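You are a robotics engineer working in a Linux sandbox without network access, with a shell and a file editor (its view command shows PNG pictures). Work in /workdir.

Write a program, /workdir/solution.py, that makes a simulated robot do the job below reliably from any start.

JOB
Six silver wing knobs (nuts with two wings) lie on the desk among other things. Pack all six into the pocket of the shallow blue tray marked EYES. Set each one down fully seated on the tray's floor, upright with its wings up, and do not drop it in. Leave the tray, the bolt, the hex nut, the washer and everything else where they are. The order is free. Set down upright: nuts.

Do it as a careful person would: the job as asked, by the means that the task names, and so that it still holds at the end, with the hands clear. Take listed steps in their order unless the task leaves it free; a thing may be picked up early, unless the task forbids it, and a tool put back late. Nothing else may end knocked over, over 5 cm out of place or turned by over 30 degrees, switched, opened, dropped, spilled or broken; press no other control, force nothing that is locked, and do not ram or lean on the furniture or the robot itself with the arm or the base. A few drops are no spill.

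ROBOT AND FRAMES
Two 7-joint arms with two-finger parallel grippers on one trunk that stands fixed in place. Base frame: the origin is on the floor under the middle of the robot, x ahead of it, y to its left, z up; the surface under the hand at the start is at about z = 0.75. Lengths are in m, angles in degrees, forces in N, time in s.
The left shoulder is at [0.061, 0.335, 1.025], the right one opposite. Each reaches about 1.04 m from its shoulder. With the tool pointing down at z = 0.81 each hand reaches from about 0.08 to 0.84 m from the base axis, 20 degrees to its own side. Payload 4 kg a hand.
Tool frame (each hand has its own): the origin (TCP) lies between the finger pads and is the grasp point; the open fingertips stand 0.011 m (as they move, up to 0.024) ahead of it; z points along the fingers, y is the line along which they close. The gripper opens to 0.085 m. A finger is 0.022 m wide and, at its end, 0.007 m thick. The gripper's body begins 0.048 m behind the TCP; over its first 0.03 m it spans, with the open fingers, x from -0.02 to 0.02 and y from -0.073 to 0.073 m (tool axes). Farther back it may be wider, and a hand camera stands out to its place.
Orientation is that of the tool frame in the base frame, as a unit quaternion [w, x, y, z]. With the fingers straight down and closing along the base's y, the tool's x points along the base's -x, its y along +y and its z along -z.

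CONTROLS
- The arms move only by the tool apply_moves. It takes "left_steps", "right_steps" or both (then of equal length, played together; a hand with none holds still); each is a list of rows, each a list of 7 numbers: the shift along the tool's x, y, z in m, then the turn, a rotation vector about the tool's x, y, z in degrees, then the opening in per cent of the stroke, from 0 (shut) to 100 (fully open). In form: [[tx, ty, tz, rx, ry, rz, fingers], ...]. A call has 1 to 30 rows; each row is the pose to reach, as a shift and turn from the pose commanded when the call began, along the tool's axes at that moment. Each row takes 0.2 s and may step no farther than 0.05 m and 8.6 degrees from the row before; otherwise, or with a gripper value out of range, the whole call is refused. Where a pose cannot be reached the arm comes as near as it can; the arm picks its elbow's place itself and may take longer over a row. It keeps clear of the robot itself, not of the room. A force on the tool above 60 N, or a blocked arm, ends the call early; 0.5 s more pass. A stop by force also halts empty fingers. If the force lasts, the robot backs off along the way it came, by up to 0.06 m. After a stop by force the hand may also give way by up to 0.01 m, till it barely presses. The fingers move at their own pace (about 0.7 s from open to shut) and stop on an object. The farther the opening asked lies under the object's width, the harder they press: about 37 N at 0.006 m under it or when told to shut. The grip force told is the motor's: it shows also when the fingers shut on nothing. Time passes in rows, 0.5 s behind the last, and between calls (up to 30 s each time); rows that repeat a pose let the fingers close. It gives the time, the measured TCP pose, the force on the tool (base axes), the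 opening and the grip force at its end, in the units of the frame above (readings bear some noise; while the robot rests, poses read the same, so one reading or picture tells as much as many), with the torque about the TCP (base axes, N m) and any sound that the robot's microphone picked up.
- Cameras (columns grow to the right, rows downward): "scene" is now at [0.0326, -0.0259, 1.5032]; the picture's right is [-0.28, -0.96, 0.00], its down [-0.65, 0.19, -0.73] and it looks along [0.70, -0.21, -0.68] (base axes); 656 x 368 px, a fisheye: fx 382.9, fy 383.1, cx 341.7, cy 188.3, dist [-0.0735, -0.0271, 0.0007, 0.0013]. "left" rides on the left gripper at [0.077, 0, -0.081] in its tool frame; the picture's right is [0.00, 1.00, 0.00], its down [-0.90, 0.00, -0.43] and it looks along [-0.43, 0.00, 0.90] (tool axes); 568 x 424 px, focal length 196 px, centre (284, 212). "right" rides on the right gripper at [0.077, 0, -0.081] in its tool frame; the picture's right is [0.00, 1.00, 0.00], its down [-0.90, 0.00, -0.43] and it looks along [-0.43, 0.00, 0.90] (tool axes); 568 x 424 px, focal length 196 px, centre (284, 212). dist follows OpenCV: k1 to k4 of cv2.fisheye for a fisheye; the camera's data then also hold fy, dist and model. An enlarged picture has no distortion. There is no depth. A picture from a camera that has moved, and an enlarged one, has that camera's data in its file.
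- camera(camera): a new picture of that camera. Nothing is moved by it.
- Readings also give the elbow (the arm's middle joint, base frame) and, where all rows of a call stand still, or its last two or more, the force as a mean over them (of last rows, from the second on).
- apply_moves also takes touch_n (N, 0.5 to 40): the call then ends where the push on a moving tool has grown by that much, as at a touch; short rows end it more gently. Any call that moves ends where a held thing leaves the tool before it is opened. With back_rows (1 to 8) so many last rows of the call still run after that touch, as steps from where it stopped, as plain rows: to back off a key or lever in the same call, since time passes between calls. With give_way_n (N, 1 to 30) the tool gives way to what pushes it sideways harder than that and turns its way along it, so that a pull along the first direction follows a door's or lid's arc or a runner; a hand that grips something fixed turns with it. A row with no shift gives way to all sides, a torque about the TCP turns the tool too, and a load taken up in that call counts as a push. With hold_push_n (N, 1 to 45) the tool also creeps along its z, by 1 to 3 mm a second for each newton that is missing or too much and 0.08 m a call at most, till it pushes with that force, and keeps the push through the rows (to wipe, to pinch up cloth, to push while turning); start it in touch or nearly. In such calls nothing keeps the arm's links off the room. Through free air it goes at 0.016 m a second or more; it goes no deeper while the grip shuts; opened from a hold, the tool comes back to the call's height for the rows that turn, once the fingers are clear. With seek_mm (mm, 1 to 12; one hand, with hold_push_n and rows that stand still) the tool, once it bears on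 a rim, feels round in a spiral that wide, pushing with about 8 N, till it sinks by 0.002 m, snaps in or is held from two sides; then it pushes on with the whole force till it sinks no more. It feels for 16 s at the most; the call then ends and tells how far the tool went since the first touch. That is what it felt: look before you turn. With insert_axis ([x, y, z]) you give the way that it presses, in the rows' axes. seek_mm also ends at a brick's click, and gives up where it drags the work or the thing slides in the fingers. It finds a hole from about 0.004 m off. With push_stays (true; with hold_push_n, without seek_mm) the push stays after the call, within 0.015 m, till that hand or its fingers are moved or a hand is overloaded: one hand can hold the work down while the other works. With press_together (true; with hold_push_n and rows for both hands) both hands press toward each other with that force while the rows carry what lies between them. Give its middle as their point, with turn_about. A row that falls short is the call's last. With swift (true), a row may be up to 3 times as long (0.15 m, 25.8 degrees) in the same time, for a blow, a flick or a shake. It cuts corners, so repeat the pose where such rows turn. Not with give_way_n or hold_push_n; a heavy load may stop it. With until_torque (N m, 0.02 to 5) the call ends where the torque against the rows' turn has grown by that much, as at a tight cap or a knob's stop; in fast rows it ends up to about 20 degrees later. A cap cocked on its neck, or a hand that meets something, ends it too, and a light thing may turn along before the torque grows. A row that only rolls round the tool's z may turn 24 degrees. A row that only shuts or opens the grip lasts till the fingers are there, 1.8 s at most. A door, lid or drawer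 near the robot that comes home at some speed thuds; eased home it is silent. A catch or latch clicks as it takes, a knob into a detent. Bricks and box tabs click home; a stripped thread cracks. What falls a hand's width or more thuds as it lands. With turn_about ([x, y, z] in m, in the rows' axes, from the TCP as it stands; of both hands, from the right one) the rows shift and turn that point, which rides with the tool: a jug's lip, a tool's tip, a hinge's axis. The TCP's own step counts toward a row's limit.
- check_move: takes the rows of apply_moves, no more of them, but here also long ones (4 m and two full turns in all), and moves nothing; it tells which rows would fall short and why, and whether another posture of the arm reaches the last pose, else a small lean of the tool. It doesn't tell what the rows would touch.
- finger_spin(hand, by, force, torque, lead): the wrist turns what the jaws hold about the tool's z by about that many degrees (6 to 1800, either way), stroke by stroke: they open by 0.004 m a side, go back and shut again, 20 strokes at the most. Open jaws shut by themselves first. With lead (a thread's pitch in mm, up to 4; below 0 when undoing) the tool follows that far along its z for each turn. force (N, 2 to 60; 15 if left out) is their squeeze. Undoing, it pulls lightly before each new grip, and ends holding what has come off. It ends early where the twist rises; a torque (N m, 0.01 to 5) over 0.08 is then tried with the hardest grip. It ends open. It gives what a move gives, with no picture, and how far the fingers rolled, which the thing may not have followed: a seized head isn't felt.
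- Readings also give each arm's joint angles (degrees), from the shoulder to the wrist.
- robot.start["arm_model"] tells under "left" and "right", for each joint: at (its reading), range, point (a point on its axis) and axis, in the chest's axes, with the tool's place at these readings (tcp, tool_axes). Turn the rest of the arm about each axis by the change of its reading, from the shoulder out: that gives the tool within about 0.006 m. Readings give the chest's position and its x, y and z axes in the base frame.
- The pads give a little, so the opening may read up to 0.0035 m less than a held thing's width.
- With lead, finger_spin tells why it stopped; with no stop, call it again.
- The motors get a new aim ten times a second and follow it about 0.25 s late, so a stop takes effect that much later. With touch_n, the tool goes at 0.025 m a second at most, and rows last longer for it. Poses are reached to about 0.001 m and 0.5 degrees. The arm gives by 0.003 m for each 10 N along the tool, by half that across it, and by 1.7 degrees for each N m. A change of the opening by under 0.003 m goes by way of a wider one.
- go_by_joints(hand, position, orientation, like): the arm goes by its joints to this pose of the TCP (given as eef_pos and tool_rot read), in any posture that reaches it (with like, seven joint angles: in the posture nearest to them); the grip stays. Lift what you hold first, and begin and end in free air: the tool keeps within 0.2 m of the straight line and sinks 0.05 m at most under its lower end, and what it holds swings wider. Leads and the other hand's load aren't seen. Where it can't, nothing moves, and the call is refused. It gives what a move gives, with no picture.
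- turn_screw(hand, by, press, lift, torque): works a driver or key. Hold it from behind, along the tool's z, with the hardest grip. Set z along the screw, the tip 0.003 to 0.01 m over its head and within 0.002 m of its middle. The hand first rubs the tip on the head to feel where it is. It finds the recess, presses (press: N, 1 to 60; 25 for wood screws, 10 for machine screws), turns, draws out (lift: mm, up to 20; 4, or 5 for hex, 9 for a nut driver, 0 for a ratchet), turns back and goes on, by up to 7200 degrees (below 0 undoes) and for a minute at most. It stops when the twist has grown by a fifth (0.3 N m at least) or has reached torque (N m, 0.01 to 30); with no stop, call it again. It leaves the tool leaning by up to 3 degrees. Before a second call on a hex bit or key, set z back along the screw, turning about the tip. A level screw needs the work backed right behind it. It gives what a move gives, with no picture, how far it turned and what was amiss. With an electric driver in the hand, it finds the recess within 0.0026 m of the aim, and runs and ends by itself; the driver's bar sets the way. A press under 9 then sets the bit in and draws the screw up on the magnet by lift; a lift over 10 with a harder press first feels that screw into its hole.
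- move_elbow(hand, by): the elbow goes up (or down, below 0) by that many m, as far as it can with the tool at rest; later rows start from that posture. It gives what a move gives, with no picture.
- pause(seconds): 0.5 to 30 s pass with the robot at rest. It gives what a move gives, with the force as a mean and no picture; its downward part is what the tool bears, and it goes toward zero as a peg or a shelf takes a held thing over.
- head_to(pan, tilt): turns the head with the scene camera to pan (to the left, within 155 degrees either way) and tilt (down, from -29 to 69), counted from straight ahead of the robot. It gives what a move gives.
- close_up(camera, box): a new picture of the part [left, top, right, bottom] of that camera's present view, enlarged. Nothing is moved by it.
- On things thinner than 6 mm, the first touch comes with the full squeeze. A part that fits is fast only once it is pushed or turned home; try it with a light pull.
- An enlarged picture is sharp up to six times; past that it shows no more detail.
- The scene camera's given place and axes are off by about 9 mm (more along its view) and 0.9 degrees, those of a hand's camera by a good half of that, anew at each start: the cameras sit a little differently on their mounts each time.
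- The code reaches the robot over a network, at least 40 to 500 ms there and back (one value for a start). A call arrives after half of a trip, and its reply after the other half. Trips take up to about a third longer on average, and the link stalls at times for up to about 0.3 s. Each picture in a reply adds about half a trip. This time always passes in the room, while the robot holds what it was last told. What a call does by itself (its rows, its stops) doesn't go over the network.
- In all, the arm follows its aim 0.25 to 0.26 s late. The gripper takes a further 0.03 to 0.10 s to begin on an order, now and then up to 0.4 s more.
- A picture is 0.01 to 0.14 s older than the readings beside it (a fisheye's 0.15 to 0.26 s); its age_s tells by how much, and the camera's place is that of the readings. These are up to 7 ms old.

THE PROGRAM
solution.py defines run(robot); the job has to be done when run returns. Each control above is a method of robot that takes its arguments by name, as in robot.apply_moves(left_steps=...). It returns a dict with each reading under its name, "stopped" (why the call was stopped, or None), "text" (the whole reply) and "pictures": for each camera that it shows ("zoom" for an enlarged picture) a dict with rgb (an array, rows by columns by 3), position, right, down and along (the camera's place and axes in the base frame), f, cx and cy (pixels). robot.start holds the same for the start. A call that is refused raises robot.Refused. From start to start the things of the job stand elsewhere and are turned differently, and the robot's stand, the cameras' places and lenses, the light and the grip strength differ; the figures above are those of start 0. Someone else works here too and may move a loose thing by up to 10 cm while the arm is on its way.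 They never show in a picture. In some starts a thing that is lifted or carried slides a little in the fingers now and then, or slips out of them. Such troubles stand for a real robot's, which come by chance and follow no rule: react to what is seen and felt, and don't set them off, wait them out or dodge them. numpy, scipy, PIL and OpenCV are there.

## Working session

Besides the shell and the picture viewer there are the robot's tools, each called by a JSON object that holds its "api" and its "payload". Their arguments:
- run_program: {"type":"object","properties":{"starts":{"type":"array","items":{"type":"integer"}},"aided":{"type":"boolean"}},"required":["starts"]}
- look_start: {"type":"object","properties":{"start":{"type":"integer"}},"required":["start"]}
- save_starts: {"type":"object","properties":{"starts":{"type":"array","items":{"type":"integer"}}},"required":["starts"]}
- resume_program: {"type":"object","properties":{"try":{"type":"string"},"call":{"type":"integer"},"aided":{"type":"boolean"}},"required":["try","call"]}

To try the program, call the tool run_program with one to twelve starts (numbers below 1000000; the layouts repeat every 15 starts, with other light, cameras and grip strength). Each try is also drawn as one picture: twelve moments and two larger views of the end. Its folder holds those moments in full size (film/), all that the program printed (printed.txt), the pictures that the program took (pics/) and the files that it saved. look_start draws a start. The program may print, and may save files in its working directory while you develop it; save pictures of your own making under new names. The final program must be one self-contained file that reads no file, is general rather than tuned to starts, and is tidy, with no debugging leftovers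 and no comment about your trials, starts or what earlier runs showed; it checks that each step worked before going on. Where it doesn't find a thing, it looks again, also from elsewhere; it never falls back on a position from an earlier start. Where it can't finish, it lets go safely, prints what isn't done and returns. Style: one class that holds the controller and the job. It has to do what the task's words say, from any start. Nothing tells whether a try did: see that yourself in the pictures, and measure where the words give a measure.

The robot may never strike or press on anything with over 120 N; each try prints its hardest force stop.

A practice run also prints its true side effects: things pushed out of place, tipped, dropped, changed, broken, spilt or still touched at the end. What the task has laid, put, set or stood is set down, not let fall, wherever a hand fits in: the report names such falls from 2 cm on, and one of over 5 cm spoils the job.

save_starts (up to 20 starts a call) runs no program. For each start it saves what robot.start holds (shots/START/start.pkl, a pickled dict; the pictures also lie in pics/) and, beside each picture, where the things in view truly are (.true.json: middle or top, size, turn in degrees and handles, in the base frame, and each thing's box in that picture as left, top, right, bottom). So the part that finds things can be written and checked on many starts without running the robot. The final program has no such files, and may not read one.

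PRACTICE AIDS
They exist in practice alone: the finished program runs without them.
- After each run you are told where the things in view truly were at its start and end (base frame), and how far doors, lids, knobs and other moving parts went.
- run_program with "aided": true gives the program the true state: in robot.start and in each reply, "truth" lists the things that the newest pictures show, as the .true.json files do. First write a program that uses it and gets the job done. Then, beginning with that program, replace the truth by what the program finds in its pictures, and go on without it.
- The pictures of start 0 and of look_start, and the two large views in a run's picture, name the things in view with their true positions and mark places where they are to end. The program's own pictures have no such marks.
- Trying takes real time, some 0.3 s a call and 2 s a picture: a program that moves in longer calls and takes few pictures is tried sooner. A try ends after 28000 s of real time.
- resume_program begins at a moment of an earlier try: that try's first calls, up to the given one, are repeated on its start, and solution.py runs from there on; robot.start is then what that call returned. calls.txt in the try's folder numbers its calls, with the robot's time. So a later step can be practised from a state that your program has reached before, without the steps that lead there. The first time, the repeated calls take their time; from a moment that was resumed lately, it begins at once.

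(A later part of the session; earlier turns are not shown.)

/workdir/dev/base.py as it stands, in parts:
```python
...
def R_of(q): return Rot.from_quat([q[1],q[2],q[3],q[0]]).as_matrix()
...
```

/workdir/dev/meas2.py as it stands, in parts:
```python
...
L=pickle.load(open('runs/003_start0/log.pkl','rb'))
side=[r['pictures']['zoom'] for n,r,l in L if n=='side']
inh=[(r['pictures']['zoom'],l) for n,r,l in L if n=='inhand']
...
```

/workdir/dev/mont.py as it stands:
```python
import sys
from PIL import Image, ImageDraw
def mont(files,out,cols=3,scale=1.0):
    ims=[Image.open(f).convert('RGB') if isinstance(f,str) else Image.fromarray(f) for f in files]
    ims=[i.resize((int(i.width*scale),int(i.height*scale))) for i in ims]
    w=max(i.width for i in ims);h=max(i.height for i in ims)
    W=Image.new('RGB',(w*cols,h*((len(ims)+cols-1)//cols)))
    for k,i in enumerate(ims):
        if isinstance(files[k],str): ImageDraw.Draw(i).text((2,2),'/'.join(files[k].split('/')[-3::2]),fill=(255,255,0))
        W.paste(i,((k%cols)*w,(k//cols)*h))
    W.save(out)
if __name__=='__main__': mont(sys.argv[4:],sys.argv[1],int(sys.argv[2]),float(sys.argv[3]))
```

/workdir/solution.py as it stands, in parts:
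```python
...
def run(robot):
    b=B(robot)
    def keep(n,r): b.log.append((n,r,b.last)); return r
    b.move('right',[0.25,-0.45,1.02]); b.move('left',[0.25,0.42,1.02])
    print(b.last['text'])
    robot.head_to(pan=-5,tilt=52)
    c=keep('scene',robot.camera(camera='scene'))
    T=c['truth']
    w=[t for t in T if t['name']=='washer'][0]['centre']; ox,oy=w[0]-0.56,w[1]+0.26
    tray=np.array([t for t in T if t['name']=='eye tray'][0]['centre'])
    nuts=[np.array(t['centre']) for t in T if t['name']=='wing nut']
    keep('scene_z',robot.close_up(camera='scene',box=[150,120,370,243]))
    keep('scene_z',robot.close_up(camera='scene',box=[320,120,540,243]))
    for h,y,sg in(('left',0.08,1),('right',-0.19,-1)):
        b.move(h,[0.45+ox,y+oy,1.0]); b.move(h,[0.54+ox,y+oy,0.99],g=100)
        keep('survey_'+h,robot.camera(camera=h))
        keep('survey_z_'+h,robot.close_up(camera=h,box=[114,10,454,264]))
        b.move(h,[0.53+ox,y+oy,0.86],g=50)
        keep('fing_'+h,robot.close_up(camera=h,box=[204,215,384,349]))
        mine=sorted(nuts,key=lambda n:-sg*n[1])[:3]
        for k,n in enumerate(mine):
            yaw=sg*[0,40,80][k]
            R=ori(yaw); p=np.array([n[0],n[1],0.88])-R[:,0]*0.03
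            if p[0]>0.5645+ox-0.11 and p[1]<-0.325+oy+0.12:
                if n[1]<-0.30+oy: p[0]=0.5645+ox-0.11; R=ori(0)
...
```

View /workdir/dev/m.png

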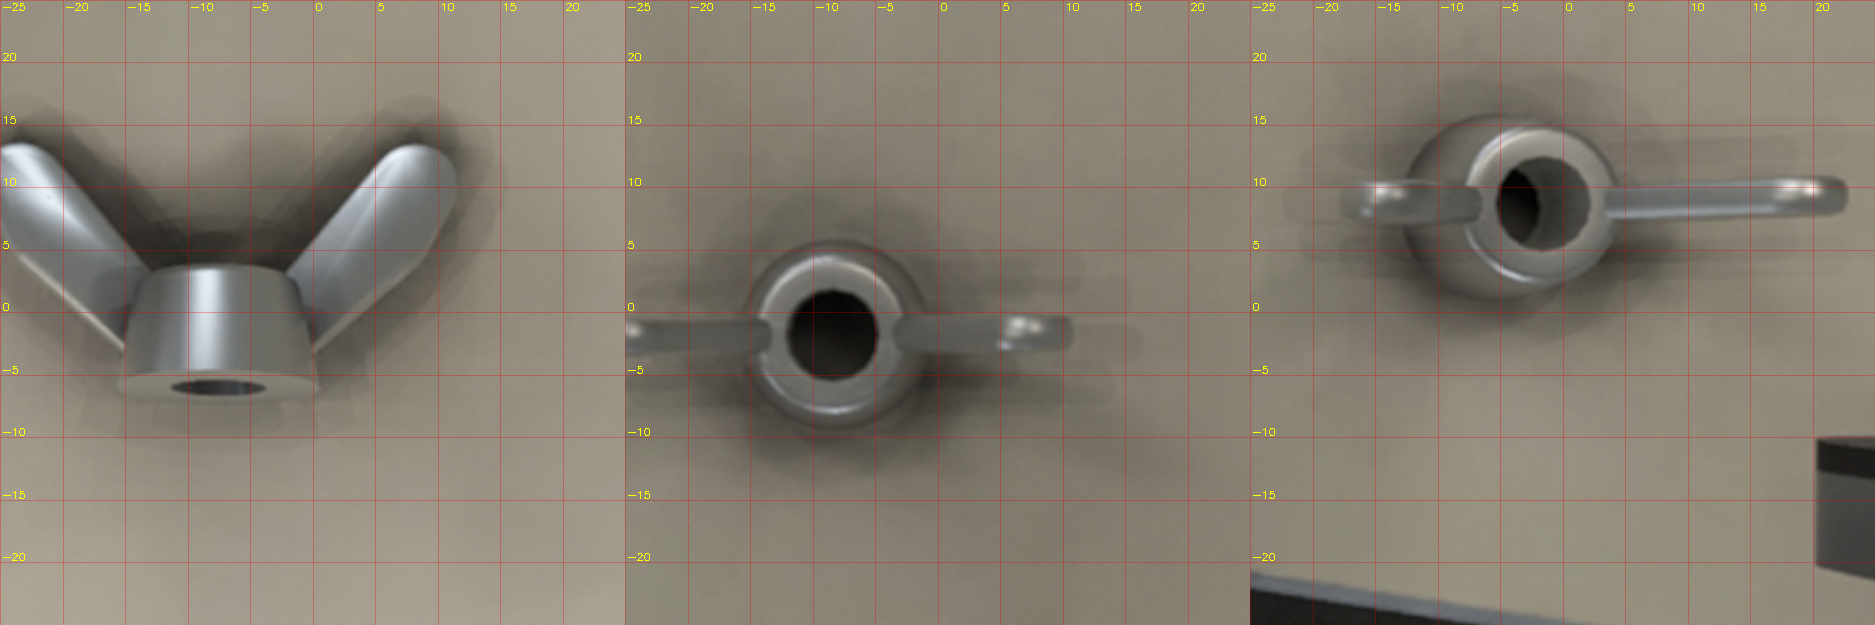

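```bash
cd /workdir; cat > dev/perc.py <<'E'
import cv2
import numpy as np
from scipy import ndimage, optimize
from scipy.spatial.transform import Rotation

DESK_Z = 0.75
HUB_HEIGHT, HUB_FOOT, HUB_TOP, BORE = 0.0092, 0.008, 0.0063, 0.00365
WING_HALF = 0.00135
WING_OUTLINE = 1e-3 * np.array([(7.6, 2.7), (15.7, 9.7), (18.0, 13.0), (19.1, 15.7), (18.5, 18.0),
                                (16.2, 19.1), (14.0, 18.6), (12.5, 17.0), (5.4, 9.0)])
NUT_MIDDLE = 0.0096
RESTS = {"upright": (0.0, NUT_MIDDLE), "lying": (114.0, 0.0052)}


def turn(axis, degrees):
    c, s = np.cos(np.radians(degrees)), np.sin(np.radians(degrees))
    i, j = {"x": (1, 2), "y": (2, 0), "z": (0, 1)}[axis]
    m = np.eye(3)
    m[i, i], m[i, j], m[j, i], m[j, j] = c, -s, s, c
    return m


def unit(v):
    return v / np.linalg.norm(v, axis=-1, keepdims=True)


def ring(radius, z, n=24):
    a = np.linspace(0, 2 * np.pi, n, endpoint=False)
    return np.stack([radius * np.cos(a), radius * np.sin(a), np.full(n, z)], 1)


def project(pic, points):
    """Array indices (column, row) of points in a picture; far outside for points behind the camera."""
    d = np.asarray(points) - pic["position"]
    x, y, z = d @ pic["right"], d @ pic["down"], d @ pic["along"]
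    if pic.get("model") == "fisheye":
        r = np.hypot(x, y) + 1e-12
        a = np.arctan2(r, z)
        scale = a * (1 + sum(k * a ** (2 * i + 2) for i, k in enumerate(pic["dist"]))) / r
    else:
        scale = 1 / np.maximum(z, 1e-6)
    uv = np.stack([pic["cx"] + pic["f"] * x * scale, pic["cy"] + pic.get("fy", pic["f"]) * y * scale], -1)
    return np.where((z > 0.01)[..., None], uv - 0.5, -1e4)


def on_plane(pic, uv, z):
    """The point at height z that a pinhole picture shows at (column, row)."""
    ray = pic["along"] + ((uv[0] + 0.5 - pic["cx"]) * pic["right"] + (uv[1] + 0.5 - pic["cy"]) * pic["down"]) / pic["f"]
    return pic["position"] + ray * (z - pic["position"][2]) / ray[2]


def sample(image, uv, fill=0.0):
    uv = np.asarray(uv, np.float32)
    return cv2.remap(image, uv[..., 0], uv[..., 1], cv2.INTER_LINEAR, borderValue=(fill,) * 4)


def edge_field(rgb, blur, soft):
    """Edge strength (saturating at a step of `soft` per pixel in log brightness) times (cos, sin) of twice its angle."""
    logs = np.log(cv2.GaussianBlur(rgb.astype(np.float32), (0, 0), blur) + 12)
    gx, gy = (cv2.Sobel(logs, cv2.CV_32F, *o, scale=1 / 8) for o in ((1, 0), (0, 1)))
    c, s, power = (gx * gx - gy * gy).mean(2), (2 * gx * gy).mean(2), (gx * gx + gy * gy).mean(2)
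    return np.dstack([c, s]) / (power + soft ** 2)[..., None]


def patch(pic, point, half, pixel):
    """The picture as a camera in the same place would take it that aims at the point, at a set scale."""
    along = unit(point - pic["position"])
    right = unit(pic["right"] - along * (along @ pic["right"]))
    down = np.cross(along, right)
    n = 2 * int(half / pixel)
    distance = np.linalg.norm(point - pic["position"])
    t = (np.arange(n) + 0.5 - n / 2) * pixel
    uv = project(pic, point + t[None, :, None] * right + t[:, None, None] * down).astype(np.float32)
    shrink = np.linalg.norm(uv[n // 2, n // 2] - uv[n // 2, n // 2 - 1])
    rgb = cv2.GaussianBlur(pic["rgb"], (0, 0), 0.45 * shrink) if 1.2 < shrink < 10 else pic["rgb"]
    rgb = cv2.remap(rgb, uv[..., 0], uv[..., 1], cv2.INTER_CUBIC, borderMode=cv2.BORDER_REPLICATE)
    return dict(rgb=rgb, position=pic["position"], right=right, down=down, along=along, f=distance / pixel,
                cx=n / 2, cy=n / 2)


def outline(uv, spacing):
    """Evenly spaced points round the convex hull of picture points, their outward normals, and the hull."""
    hull = cv2.convexHull(uv.astype(np.float32))[:, 0].astype(float)
    side = np.roll(hull, -1, 0) - hull
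    length = np.hypot(*side.T) + 1e-9
    ends = np.cumsum(length)
    at = np.arange(spacing / 2, ends[-1], spacing)
    k = np.searchsorted(ends, at)
    way = side / length[:, None]
    normal = np.stack([way[:, 1], -way[:, 0]], 1)
    return hull[k] + way[k] * (at - ends[k] + length[k])[:, None], normal[k], (hull, normal)


def depth_in(points, polygon):
    """How far each point lies inside a convex polygon from outline(); negative outside."""
    corner, normal = polygon
    return ((corner * normal).sum(1) - points @ normal.T).min(1)


HUB = np.vstack([ring(HUB_FOOT, 0), ring(HUB_TOP, HUB_HEIGHT)]) - (0, 0, NUT_MIDDLE)
WINGS = [np.array([(side * u, t, z - NUT_MIDDLE) for u, z in WING_OUTLINE for t in (-WING_HALF, WING_HALF)])
         for side in (1, -1)]
FACES = {1: [ring(r, HUB_HEIGHT - NUT_MIDDLE) for r in (BORE, HUB_TOP)], -1: [ring(r, -NUT_MIDDLE) for r in (BORE, HUB_FOOT)]}


def nut_edges(pic, centre, rot):
    """The edges of a wing nut in a picture: points, (cos, sin) of twice their normal's angle, and part number."""
    eye = (pic["position"] - centre) @ rot
    shapes = [HUB, *WINGS, *FACES[1 if eye[2] > 0 else -1]]
    uv = np.split(project(pic, np.vstack(shapes) @ rot.T + centre), np.cumsum([len(s) for s in shapes])[:-1])
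    lines = [outline(u, 2.5) for u in uv]
    points, normals, parts = [], [], []
    for k, (p, n, _) in enumerate(lines):
        covers = (0,) if k in (1, 2) else (1, 2)
        keep = np.all([depth_in(p, lines[c][2]) < -1 for c in covers], 0)
        if k == 4:
            keep &= depth_in(p, lines[0][2]) > 2
        points.append(p[keep]), normals.append(n[keep]), parts.append(np.full(keep.sum(), k))
    n = np.vstack(normals)
    return np.vstack(points), np.stack([n[:, 0] ** 2 - n[:, 1] ** 2, 2 * n[:, 0] * n[:, 1]], 1), np.concatenate(parts)


def fit_nut(pic, near, floor, rests=RESTS, reach=0.012, debug=None):
    view = patch(pic, np.array([near[0], near[1], floor + 0.008]), 0.026 + reach, 0.0004)
    fine = edge_field(view["rgb"], 1.0, 0.02)
    coarse = cv2.GaussianBlur(fine, (0, 0), 1.2)
    span = np.arange(-reach, reach + 1e-6, 0.0008) / 0.0004
    shifts = np.stack(np.meshgrid(span, span), -1).reshape(-1, 1, 2)
    found = []
    for rest in rests:
        tilt, height = RESTS[rest]
        start = np.array([near[0], near[1], floor + height])
        trials = []
        for yaw in range(0, 180 if rest == "upright" else 360, 8):
            points, angles, _ = nut_edges(view, start, turn("z", yaw) @ turn("x", tilt))
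            scores = (sample(coarse, points + shifts) * angles).sum(2).mean(1)
            k = scores.argmax()
            trials.append((scores[k], yaw, on_plane(view, project(view, start) + shifts[k, 0], start[2])))
        _, yaw, centre = max(trials, key=lambda t: t[0])

        def match(v):
            points, angles, parts = nut_edges(view, centre + (v[0] / 1000, v[1] / 1000, 0), turn("z", yaw + 4 * v[2]) @ turn("x", tilt))
            return (sample(fine, points[None])[0] * angles).sum(1), parts, points
        v = optimize.minimize(lambda v: -match(v)[0].mean(), np.zeros(3), method="Nelder-Mead",
                              options=dict(initial_simplex=np.vstack([np.zeros(3), 0.6 * np.eye(3)]), xatol=0.05, fatol=0.003, maxfev=80)).x
        agree, parts, points = match(v)
        found.append(dict(centre=centre + (v[0] / 1000, v[1] / 1000, 0), yaw=yaw + 4 * v[2], rest=rest, score=agree.mean(),
                          parts=[agree[parts == k].mean() if (parts == k).any() else np.nan for k in range(5)], n=[int((parts==k).sum()) for k in range(5)],points=points, view=view))
    return sorted(found, key=lambda f: -f["score"])
E
cat > dev/t1.py <<'E'
import pickle,sys,time
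sys.path.insert(0,'dev')
from perc import *
from mont import mont
def draw(f,txt=''):
    im=cv2.resize(f['view']['rgb'],None,fx=1.5,fy=1.5)
    for p in f['points']: cv2.circle(im,tuple(int(v) for v in (p+.5)*1.5),0,(255,0,0),-1)
    cv2.putText(im,txt,(2,12),0,0.4,(255,255,0)); return im
if __name__=='__main__':
  ims=[]
  for s in (1,11,21):
    L=pickle.load(open(f'runs/004_start{s}/log.pkl','rb'))
    T=L[0][1]['truth']
    for n,r,l in L:
        if not n.startswith(('survey_z','look_z')): continue
        pic=r['pictures']['zoom']
        for t in r['truth']:
            if t['name'] not in('wing nut','nut','washer','bolt','eraser'): continue
            uv=project(pic,np.array(t['centre']))
            if not(25<uv[0]<543 and 25<uv[1]<400): continue
            t0=time.time(); F=fit_nut(pic,t['centre'],0.75); f=F[0]
            print(s,n[:8],t['name'][:5],f['rest'][:2],'%.2f %.2f'%(f['score'],F[1]['score']),np.round(f['parts'],2),np.round((f['centre']-t['centre'])[:2]*1000,1),'%.0f'%((f['yaw']-t['yaw']+90)%180-90),'%.2fs'%(time.time()-t0))
            ims.append(draw(f,'%s %.2f'%(t['name'],f['score'])))
  mont(ims[::2][:28],'dev/m.png',7,0.9)
E
python3 dev/t1.py
```

```text
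1 survey_z wing  up 0.65 0.30 [0.75 0.25 0.5  0.97 0.86] [-1.7 -1.4] 1 0.79s
1 survey_z wing  up 0.76 0.27 [0.79 0.65 0.44 0.93 0.92] [ 0.8 -1.7] -1 0.88s
1 survey_z wing  up 0.67 0.28 [0.51 0.45 0.61 0.95 0.89] [-1.4 -2.8] 0 1.02s
1 survey_z wing  up 0.56 0.36 [0.65 0.13 0.54 0.75 0.74] [-1.2 -3.9] -1 0.86s
1 survey_z bolt up 0.30 0.25 [ 0.03  0.57  0.67  0.2  -0.02] [-6.5 -9.6] 0 0.99s
1 survey_z nut up 0.29 0.20 [ 0.52 -0.23  0.01  0.52  0.39] [ 0.3 -2.4] 19 0.88s
1 look_z_l wing  up 0.61 0.33 [0.67 0.37 0.35 0.91 0.86] [ 0.8 -3.3] 0 0.91s
1 look_z_l wing  up 0.66 0.28 [0.54 0.52 0.56 0.97 0.92] [ 2.2 -2.1] -0 0.96s
1 look_z_l wing  up 0.66 0.29 [0.7  0.36 0.5  0.94 0.93] [2.3 0.7] 0 0.81s
1 survey_z wing  up 0.61 0.32 [0.69 0.13 0.62 0.94 0.67] [-3.8 -5.1] -2 0.68s
1 survey_z wing  up 0.66 0.26 [0.76 0.42 0.47 0.95 0.61] [-6.4  3.1] 1 0.72s
1 survey_z wing  up 0.76 0.31 [0.78 0.48 0.8  0.96 0.66] [-6.2 -5.2] 1 0.99s
1 survey_z washe up 0.28 0.27 [ 0.69 -0.11 -0.25  0.11  0.93] [-5.  -2.7] 70 1.10s
1 survey_z nut up 0.34 0.29 [ 0.54 -0.14  0.    0.56  0.73] [-5.8  3.4] -15 0.81s
1 look_z_r wing  up 0.58 0.33 [0.69 0.01 0.55 0.93 0.53] [-4.2 -6. ] 7 0.76s
1 look_z_r wing  up 0.55 0.41 [0.62 0.23 0.49 0.88 0.71] [-5.5 -3.9] -6 0.81s
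1 look_z_r washe up 0.33 0.32 [ 0.66 -0.12 -0.18  0.68  0.85] [-5.3  0.6] -90 0.70s
1 look_z_r wing  up 0.67 0.29 [0.7  0.23 0.71 0.85 0.85] [-4.2  2.9] -2 0.87s
11 survey_z wing  up 0.70 0.30 [0.62 0.23 0.78 0.97 0.92] [-6.7 -4.2] -1 0.90s
11 survey_z wing  up 0.80 0.58 [0.9  0.7  0.65 0.9  0.93] [-6.7 -4.1] -0 0.71s
11 survey_z wing  up 0.69 0.36 [0.71 0.69 0.42 0.84 0.93] [-6.4 -4.2] 0 0.85s
11 survey_z wing  up 0.69 0.33 [0.7  0.25 0.74 0.94 0.7 ] [-7.3 -4.8] 0 0.97s
11 survey_z bolt up 0.28 0.27 [0.16 0.69 0.19 0.26 0.07] [-6.3 -1.2] 13 0.91s
11 survey_z nut up 0.27 0.21 [ 0.53 -0.31 -0.01  0.47  0.42] [-5.2 -4.9] 17 0.90s
11 look_z_l wing  up 0.63 0.29 [0.68 0.25 0.54 0.94 0.79] [-5.4 -3.3] 1 0.72s
11 look_z_l wing  up 0.59 0.29 [0.59 0.21 0.56 0.96 0.82] [-1.9 -6.2] -4 0.88s
11 look_z_l wing  up 0.66 0.32 [0.64 0.43 0.54 0.98 0.89] [ 2.  -5.6] -1 0.77s
11 survey_z wing  up 0.75 0.27 [0.81 0.57  nan 0.82 0.91] [ 1.8 -3.4] -2 0.81s
11 survey_z wing  up 0.72 0.35 [0.74 0.59 0.34 0.95 0.93] [ 1.8 -2.2] 0 1.01s
11 survey_z wing  up 0.59 0.28 [0.43 0.39 0.75 0.9  0.39] [ 1.1 -3.8] 6 1.20s
11 survey_z wing  up 0.72 0.40 [0.84 0.65 0.34 0.94 0.95] [ 2.3 -3.4] 1 0.88s
11 survey_z washe up 0.30 0.25 [ 0.7  -0.23 -0.23  0.21  0.95] [ 0.1 -2. ] 64 0.91s
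11 survey_z nut up 0.32 0.27 [ 0.51 -0.1   0.01  0.87  0.34] [ 0.9 -3. ] 24 0.86s
11 look_z_r wing  up 0.53 0.43 [0.61 0.24 0.58 0.84 0.39] [ 1.9 -2.2] 6 0.83s
11 look_z_r wing  up 0.60 0.31 [0.68 0.25 0.6  0.96 0.44] [ 0.4 -3.4] 1 0.93s
11 look_z_r washe up 0.41 0.36 [ 0.68 -0.23  0.19  0.66  0.82] [ 0.  -0.2] -54 0.94s
11 look_z_r wing  up 0.57 0.32 [0.62 0.13 0.4  0.92 0.8 ] [-2.  -2.1] 0 0.87s
21 survey_z wing  up 0.66 0.56 [0.78 0.55 0.49 0.71 0.9 ] [-1.3 -8.7] -1 0.67s
21 survey_z wing  up 0.56 0.26 [0.69 0.04 0.24 0.93 0.88] [3.4 0.6] 0 0.93s
21 survey_z wing  up 0.52 0.30 [0.6  0.22 0.12 0.92 0.89] [1.5 1.2] 0 0.85s
21 survey_z wing  up 0.60 0.28 [0.67 0.16 0.4  0.95 0.79] [3.9 2.7] 1 0.70s
21 survey_z wing  up 0.58 0.28 [0.65 0.19 0.55 0.85 0.49] [-1.6  7.1] 0 0.75s
21 survey_z bolt ly 0.34 0.32 [0.62 0.01 0.12 0.62 0.79] [-7.4 -2. ] -1 0.71s
21 survey_z nut up 0.31 0.22 [ 0.44 -0.15  0.01  0.91  0.16] [1.1 3.3] 24 0.69s
21 look_z_l wing  up 0.63 0.35 [0.71 0.14 0.57 0.92 0.79] [-0.5 -0.7] -1 0.80s
21 look_z_l wing  up 0.63 0.27 [0.68 0.53 0.14 0.95 0.83] [-0.8 -1. ] 0 0.82s
21 look_z_l wing  up 0.65 0.33 [0.67 0.64 0.09 0.96 0.83] [-3.8  0.1] -1 1.09s
21 look_z_l wing  up 0.53 0.29 [0.52 0.38 0.22 0.95 0.74] [ 2.3 -2.1] 3 0.88s
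21 look_z_l wing  up 0.54 0.26 [0.67 0.13 0.33 0.97 0.73] [-1.  -1.1] -9 0.96s
21 survey_z wing  up 0.72 0.29 [0.74 0.78 0.13 0.97 0.96] [-6.1 -2.1] 1 0.89s
21 survey_z wing  up 0.62 0.33 [0.69 0.28 0.52 0.97 0.82] [-5.9 -1.4] 14 0.86s
21 survey_z wing  up 0.74 0.35 [0.73 0.68 0.55 0.91 0.94] [-6.2 -0.3] -0 0.87s
21 survey_z wing  up 0.67 0.35 [0.64 0.37 0.67 0.96 0.8 ] [-5.   0.4] 4 0.87s
21 survey_z washe up 0.29 0.23 [ 0.74 -0.08 -0.22  0.21  0.9 ] [-8.7  2.3] -1 0.86s
21 survey_z nut up 0.32 0.27 [ 0.41 -0.09  0.03  0.96  0.36] [-6.2 -1.7] -36 0.67s
21 look_z_r wing  up 0.66 0.26 [0.61 0.57 0.39 0.96 0.87] [-4.4  0.3] -1 0.83s
21 look_z_r wing  up 0.60 0.31 [0.51 0.39 0.46 0.97 0.85] [-3.   2.4] -0 1.00s
21 look_z_r wing  up 0.60 0.31 [0.71 0.21 0.36 0.99 0.8 ] [-0.8  3.8] 1 0.99s
```

View /workdir/dev/m.png

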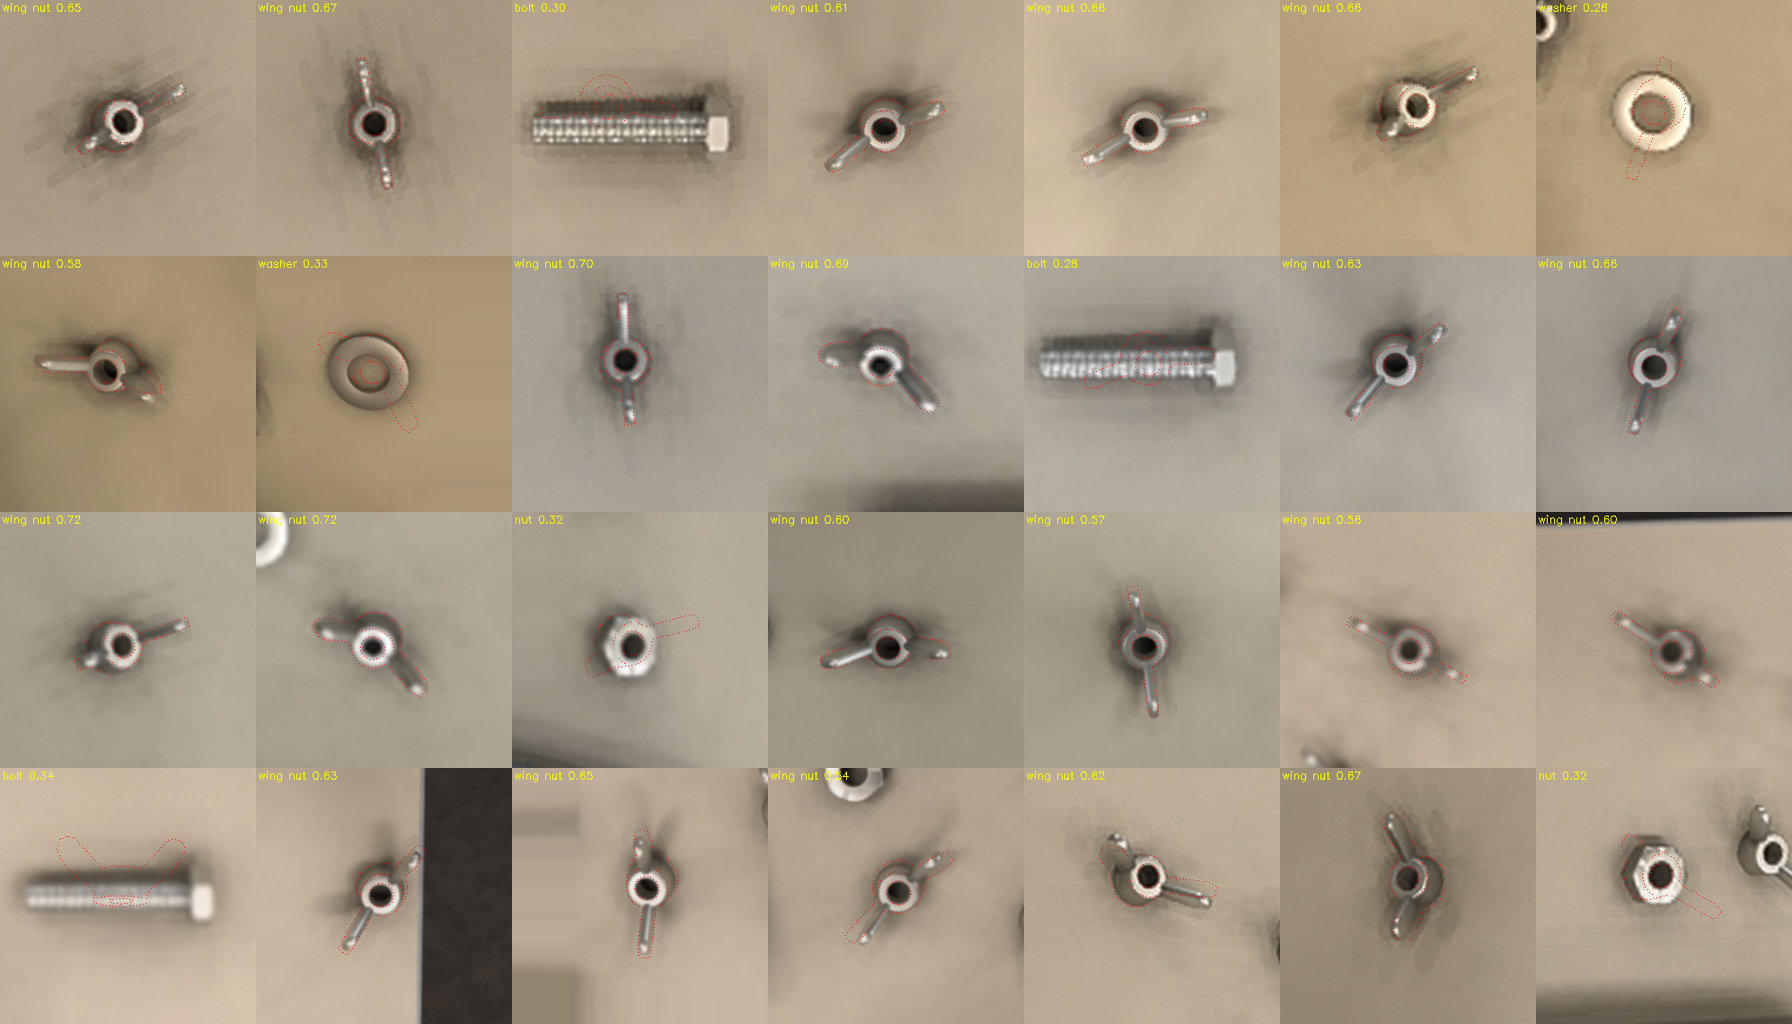

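```bash
cd /workdir; cat > dev/t2.py <<'E'
import pickle,sys,time
sys.path.insert(0,'dev')
from perc import *
from base import R_of
np.set_printoptions(precision=2,suppress=True,linewidth=200)
def mount(st,h,pic=None):
    pic=pic or st['pictures'][h]; R=R_of(st[h+'_tool_rot']); p=np.array(st[h+'_eef_pos'])
    return R.T@(pic['position']-p), R.T@np.stack([pic['right'],pic['down'],pic['along']],1)
if __name__=='__main__':
  for s in (0,1,2,3,11):
    st=pickle.load(open(f'shots/{s}/start.pkl','rb'))
    for h in('left','right'):
        t,M=mount(st,h); print(s,h,t*1000,Rotation.from_matrix(M).as_euler('zxy',degrees=True),[st['pictures'][h][k] for k in('f','cx','cy')])
  out={}
  for s in (1,11,21):
    L=pickle.load(open(f'runs/004_start{s}/log.pkl','rb'))
    for h in('left','right'):
        obs=[]
        for n,r,l in L:
            if not (n.startswith(('survey_z','look_z')) and n.endswith(h)): continue
            pic=r['pictures']['zoom']
            if s==1 and h=='left': print(n,mount(l,h,pic)[0]*1000)
            for t in r['truth']:
                if t['name']!='wing nut': continue
                c=np.array([*t['centre'][:2],0.7596]); uv=project(pic,c)
                if not(25<uv[0]<543 and 25<uv[1]<400): continue
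                f=fit_nut(pic,c,0.75,['upright'])[0]
                obs.append((pic,c,f['centre']))
        def res(v):
            r=[]
            for pic,c,e in obs:
                M=np.stack([pic['right'],pic['down'],pic['along']],1)
                a=unit(Rotation.from_rotvec(v[3:],degrees=True).apply((e-pic['position'])@M))
                b=(c-pic['position'])@M-v[:3]/1000
                r+=list((a*np.linalg.norm(b)-b)*1000/0.4)
            return np.r_[r,v[:3]/4,v[3:]/0.4]
        o=optimize.least_squares(res,np.zeros(6)); cov=np.linalg.inv(o.jac.T@o.jac)
        print(s,h,len(obs),o.x,'sd',np.sqrt(np.diag(cov)),'rms',np.sqrt((o.fun[:-6]**2).mean())*0.4)
        out[s,h]=(o.x,obs)
  pickle.dump(out,open('dev/cal_true.pkl','wb'))
E
python3 dev/t2.py
```

```text
0 left [ 77.3  -1.  -81.6] [ 89.94   0.16 -25.61] [196.5, 284.0, 212.0]
0 right [ 77.3  -0.1 -81.1] [ 89.96   0.15 -25.61] [196.5, 284.0, 212.0]
1 left [ 77.8  -0.6 -81.4] [ 89.95   0.02 -25.44] [196.5, 284.0, 212.0]
1 right [ 76.74   0.35 -81.55] [ 89.91  -0.02 -25.43] [196.5, 284.0, 212.0]
2 left [ 77.3  -0.9 -81.3] [ 90.02   0.12 -25.52] [196.5, 284.0, 212.0]
2 right [ 77.1   0.2 -81.5] [ 90.01   0.09 -25.54] [196.5, 284.0, 212.0]
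3 left [ 76.6  -0.9 -81.5] [ 90.05  -0.03 -25.44] [196.5, 284.0, 212.0]
3 right [ 77.34  -0.25 -81.25] [ 90.    -0.07 -25.38] [196.5, 284.0, 212.0]
11 left [ 77.8   0.6 -81.7] [ 90.     0.08 -25.53] [196.5, 284.0, 212.0]
11 right [ 76.7    0.45 -81.2 ] [ 89.92   0.01 -25.57] [196.5, 284.0, 212.0]
survey_z_left [ 78.22  -0.24 -80.69]
look_z_left [ 77.26  -0.55 -81.35]
look_z_left [ 78.6    0.55 -81.25]
look_z_left [ 77.18   0.93 -81.32]
1 left 7 [ 2.99 -2.49  3.03 -0.35 -0.08  0.03] sd [0.63 0.58 0.56 0.12 0.13 0.09] rms 0.25491452289400823
1 right 6 [ 4.53  1.23  9.93 -0.01 -0.31 -0.29] sd [0.76 0.79 0.64 0.18 0.14 0.09] rms 0.14057749722375223
11 left 7 [ 2.01  2.88  3.3  -0.48  0.34  0.1 ] sd [0.59 0.6  0.52 0.12 0.11 0.09] rms 0.15386962507521254
11 right 7 [ 0.87 -2.2   0.35 -0.07  0.35  0.  ] sd [0.55 0.68 0.46 0.13 0.1  0.06] rms 0.1989675077128442
21 left 10 [ -1.83   4.87 -12.13   0.3    0.53   0.01] sd [0.46 0.57 0.47 0.12 0.09 0.07] rms 0.32157968947957577
21 right 7 [-0.27  1.24 -1.62 -0.9   0.02  0.2 ] sd [0.52 0.67 0.65 0.16 0.1  0.07] rms 0.17074192556227719
```

```bash
cd /workdir; cat > dev/t3.py <<'E'
import pickle,sys,time
sys.path.insert(0,'dev')
from perc import *
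from mont import mont
from t2 import mount
np.set_printoptions(precision=2,suppress=True,linewidth=200)
cal=pickle.load(open('dev/cal_true.pkl','rb'))
EYE=np.array([0.0772,-0.0002,-0.0814]); a=np.radians(25.5)
AX=np.array([[0,1,0],[-np.cos(a),0,-np.sin(a)],[-np.sin(a),0,np.cos(a)]]).T
def toolpic(pic,v):
    M=AX@Rotation.from_rotvec(v[3:],degrees=True).as_matrix()
    return dict(pic,position=EYE+AX@v[:3]/1000,right=M[:,0],down=M[:,1],along=M[:,2])
def tipz(w): return 0.011-0.044+np.sqrt(0.0575**2-(w/2-0.0055)**2)
def segs(w):
    S=[]
    for s in(1,-1):
        for a,b in [((-11,0,-5),(-11,0,-37.5)),((11,1.5,-4),(11,1.5,-37.5)),((11,7,-4),(11,7,-37.5)),((10.2,0,-1.6),(10.2,7,-1.6)),((11,1.5,-37.5),(11,7,-37.5)),((7.5,13,-12),(7.5,13,-30)),((7.5,7,-5.5),(7.5,11,-5.5))]:
            S.append([np.array([p[0]/1e3,s*(w/2+p[1]/1e3),tipz(w)+p[2]/1e3]) for p in(a,b)])
    return np.array(S)
if __name__=='__main__':
  ims=[]
  for s in (1,11,21):
    L=pickle.load(open(f'runs/004_start{s}/log.pkl','rb'))
    for n,r,l in L:
        if n.startswith('fing'):
            h=n[5:]; pic=toolpic(r['pictures']['zoom'],cal[s,h][0]); w=l[h+'_grip_width']
            im=(255*(pic['rgb']/255.)**0.6).astype(np.uint8).copy()
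            for u in project(pic,segs(w)): cv2.line(im,*[tuple(int(x*16) for x in p) for p in u],(255,0,0),1,cv2.LINE_AA,4)
            ims.append(im); print(w)
  mont(ims,'dev/m.png',3,1.1)
E
python3 dev/t3.py
```

```text
0.0427
0.0425
0.0429
0.0432
0.0422
0.0424
```

View /workdir/dev/m.png

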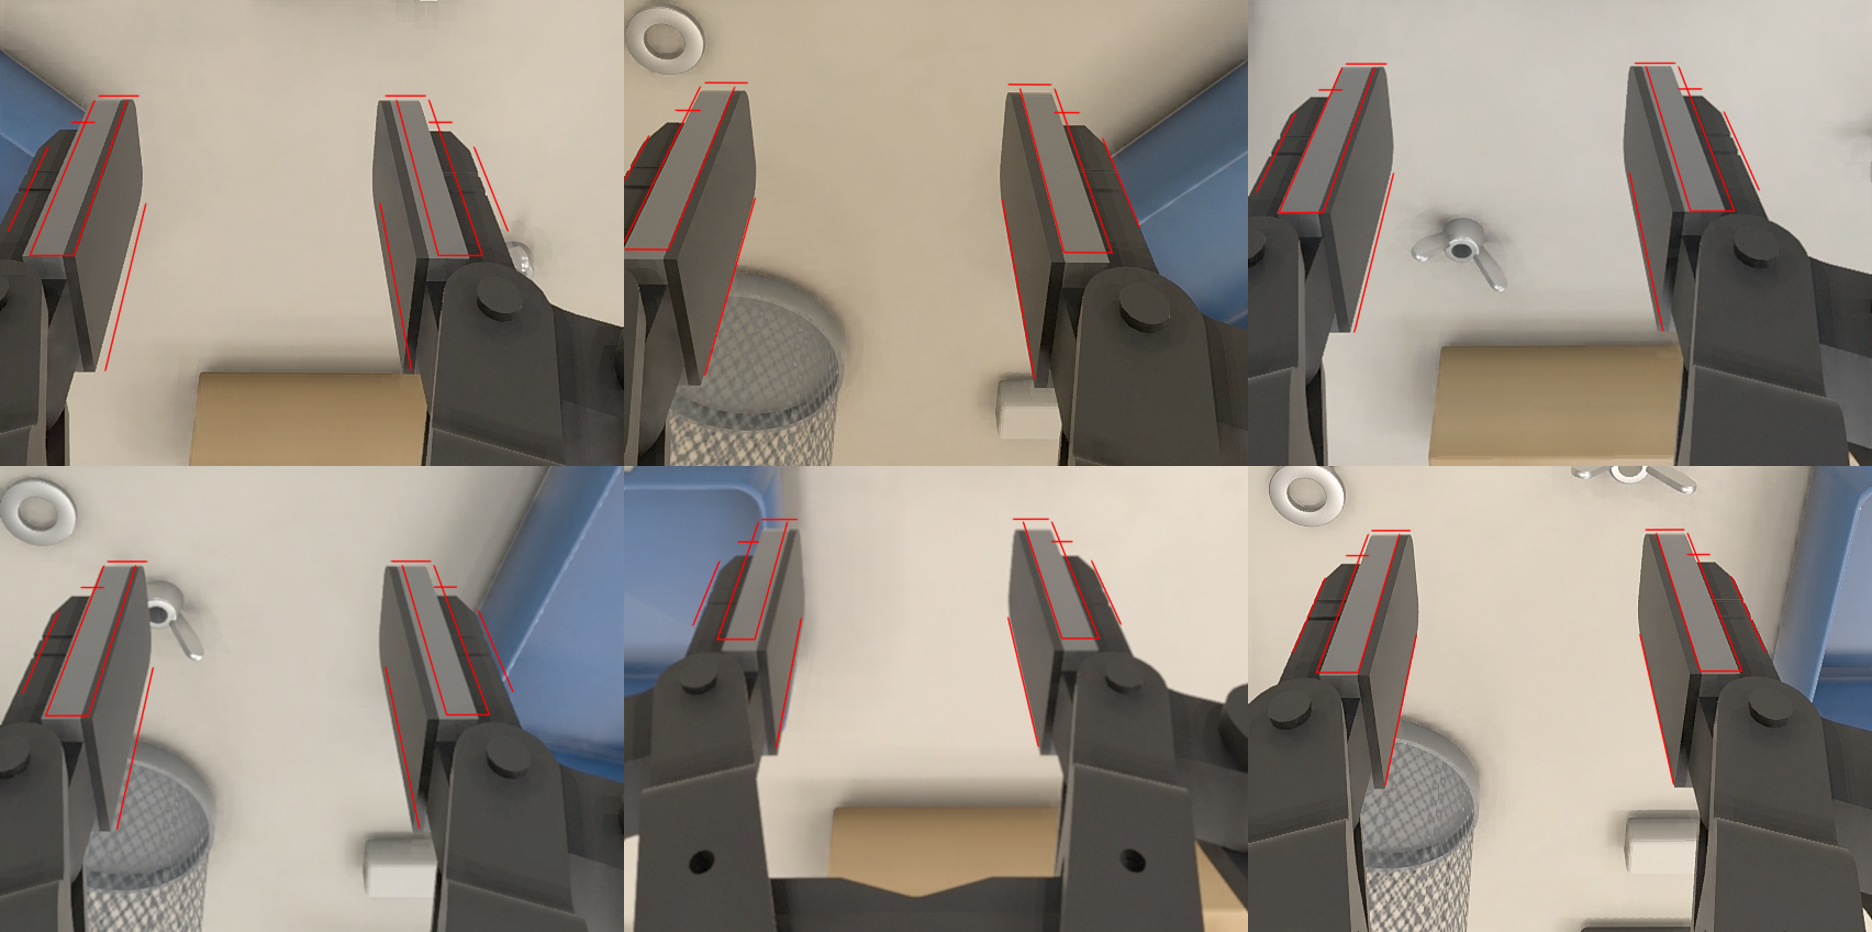

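```bash
cd /workdir; cat >> dev/perc.py <<'E'


EYE = np.array([0.0772, -0.0002, -0.0814])
EYE_AXES = np.array([[0, 1, 0], [-0.9026, 0, -0.4305], [-0.4305, 0, 0.9026]]).T
PAD_EDGES = 1e-3 * np.array([[(-11, 0, -6), (-11, 0, -37)], [(11, 1.6, -5), (11, 1.6, -37)], [(11, 6.8, -5), (11, 6.8, -37)],
                             [(9.8, 0.3, -1.9), (9.8, 6.5, -1.9)], [(11, 2, -37.8), (11, 6.5, -37.8)]])


def tip_reach(width):
    """How far the fingertips stand ahead of the TCP at an opening."""
    return np.sqrt(0.0575 ** 2 - (width / 2 - 0.0055) ** 2) - 0.033


def placed(pic, position, axes):
    return dict(pic, position=position, right=axes[:, 0], down=axes[:, 1], along=axes[:, 2])


def fit_mount(pic, width):
    """Where the hand camera really sits in the tool frame, from the edges of the finger pads in its picture."""
    ends = np.concatenate([(PAD_EDGES + (0, width / 2, tip_reach(width))) * (1, side, 1) for side in (1, -1)])
    t = np.linspace(0, 1, 12)[None, :, None]
    fine = edge_field(pic["rgb"], 1.2, 0.03)

    def mount(v):
        return EYE + EYE_AXES @ v[:3] / 1000, EYE_AXES @ turn("z", v[3])

    def edges(v):
        uv = project(placed(pic, *mount(v)), ends)
        way = np.repeat(unit(uv[:, 1] - uv[:, 0]), t.size, 0)
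        points = (uv[:, :1] * (1 - t) + uv[:, 1:] * t).reshape(-1, 2)
        return points, np.stack([way[:, 1] ** 2 - way[:, 0] ** 2, -2 * way[:, 0] * way[:, 1]], 1)

    def score(v, field):
        points, angles = edges(v)
        return (sample(field, points[None])[0] * angles).sum(1).mean()

    coarse = cv2.GaussianBlur(fine, (0, 0), 3)
    grid = [np.array([x, y, z, 0.0]) for x in range(-12, 13) for y in range(-12, 13) for z in range(-21, 22, 3)]
    best = None
    for v in sorted(grid, key=lambda v: -score(v, coarse))[:4]:
        for field in (coarse, fine):
            v = optimize.minimize(lambda v: -score(v, field), v, method="Nelder-Mead", options=dict(
                initial_simplex=v + np.vstack([np.zeros(4), np.diag([0.3, 0.3, 1.0, 0.4])]), xatol=0.02, fatol=0.001)).x
        if best is None or score(v, fine) > score(best, fine):
            best = v
    return mount(best), score(best, fine), best, edges(best)[0]
E
cat > dev/t4.py <<'E'
import pickle,sys,time
sys.path.insert(0,'dev')
from perc import *
from mont import mont
from t3 import toolpic,cal
np.set_printoptions(precision=2,suppress=True,linewidth=200)
ims=[]
for s in (1,11,21):
    L=pickle.load(open(f'runs/004_start{s}/log.pkl','rb'))
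    for n,r,l in L:
        if n.startswith('fing'):
            h=n[5:]; pic=r['pictures']['zoom']; w=l[h+'_grip_width']; t0=time.time()
            m,sc,v,pts=fit_mount(pic,w)
            tp=toolpic(pic,cal[s,h][0]); ap=placed(pic,*m)
            def back(P,z):
                uv=project(tp,P); return (on_plane(ap,uv,z)-P)*1000
            print(s,h,'%.2f'%sc,v,cal[s,h][0],'|',(ap['position']-tp['position'])*1000,back(np.array([0,0,0.02]),0.02),back(np.array([0.03,0,0.12]),0.12),'%.1fs'%(time.time()-t0))
            im=(255*(pic['rgb']/255.)**0.6).astype(np.uint8).copy()
            for p in pts: cv2.circle(im,tuple(int(x*16) for x in p),12,(255,0,0),-1,cv2.LINE_AA,4)
            ims.append(im)
mont(ims[:2]+ims[4:5],'dev/m.png',3,1.1)
E
python3 dev/t4.py
cat > dev/t5.py <<'E'
import pickle,sys,time
sys.path.insert(0,'dev')
from perc import *
from mont import mont
cal=pickle.load(open('dev/cal_true.pkl','rb'))
def fix(pic,v):
    M=np.stack([pic['right'],pic['down'],pic['along']],1)
    return placed(pic,pic['position']+M@v[:3]/1000,M@Rotation.from_rotvec(v[3:],degrees=True).as_matrix())
def ortho(pic,p,a,b,rng=0.08,res=0.00026,step=0.01):
    t=np.arange(-rng,rng,res); A,Z=np.meshgrid(t,-t); P=p+A[...,None]*a+Z[...,None]*b
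    im=sample(pic['rgb'],project(pic,P)).copy(); im=(255*(im/255.)**0.6).astype(np.uint8)
    for v in np.arange(-0.1,0.1,step):
        c=int(round((v+rng)/res)); rr=int(round((rng-v)/res))
        if 0<=c<im.shape[1]: im[:,c]=im[:,c]*0.7+np.array([70,0,0]); cv2.putText(im,'%d'%round(v*1000),(c+2,10),0,0.35,(255,255,0))
        if 0<=rr<im.shape[0]: im[rr]=im[rr]*0.7+np.array([70,0,0]); cv2.putText(im,'%d'%round(v*1000),(2,rr-2),0,0.35,(255,255,0))
    return im
if __name__=='__main__':
  ims=[]
  for s,z in ((1,0.782),(21,0.782),(21,0.752)):
    L=pickle.load(open(f'runs/004_start{s}/log.pkl','rb'))
    for n,r,l in L:
        if n=='survey_z_right':
            t=[t for t in r['truth'] if t['name']=='eye tray'][0]; R=turn('z',t['yaw'])
            pic=fix(r['pictures']['zoom'],cal[s,'right'][0]); print(R.T@(pic['position']-t['centre']))
            ims.append(ortho(pic,np.array([*t['centre'][:2],z]),R[:,0],R[:,1]))
  for s in(1,11,21):
    L=pickle.load(open(f'runs/004_start{s}/log.pkl','rb'))
    ims+=[r['pictures']['left']['rgb'] for n,r,l in L if n=='tray_left']
  mont(ims,'dev/m2.png',3)
E
python3 dev/t5.py
```

```text
1 left 0.92 [ 3.85 -2.22  2.44 -0.32] [ 2.99 -2.49  3.03 -0.35 -0.08  0.03] | [ 0.01  0.86 -0.65] [ 0.44  1.19 -0.  ] [1.11 0.85 0.  ] 2.0s
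1 right 0.90 [ 4.05  0.44 10.45 -0.55] [ 4.53  1.23  9.93 -0.01 -0.31 -0.29] | [ 0.48 -0.48  0.81] [1.14 0.28 0.  ] [0.7  0.37 0.  ] 1.9s
11 left 0.92 [3.42 3.54 2.11 0.3 ] [ 2.01  2.88  3.3  -0.48  0.34  0.1 ] | [-0.08  1.41 -1.36] [0.23 0.59 0.  ] [1.41 0.37 0.  ] 2.2s
11 right 0.90 [ 2.55 -2.57 -0.16  0.  ] [ 0.87 -2.2   0.35 -0.07  0.35  0.  ] | [ 0.55  1.68 -0.3 ] [0.5  0.91 0.  ] [0.73 0.44 0.  ] 1.9s
21 left 0.88 [ -0.97   2.62 -12.59   0.08] [ -1.83   4.87 -12.13   0.3    0.53   0.01] | [2.24 0.86 0.55] [ 1.75 -0.45  0.  ] [ 1.19 -1.08  0.  ] 2.7s
21 right 0.88 [-0.29  2.63 -2.08  0.16] [-0.27  1.24 -1.62 -0.9   0.02  0.2 ] | [-1.05 -0.02 -1.01] [ 0.72 -0.05 -0.  ] [ 2.09 -0.12  0.  ] 3.1s
[0.01093321 0.19152111 0.29657212]
[ 0.15987245 -0.12677053  0.3074951 ]
[ 0.15987245 -0.12677053  0.3074951 ]
```

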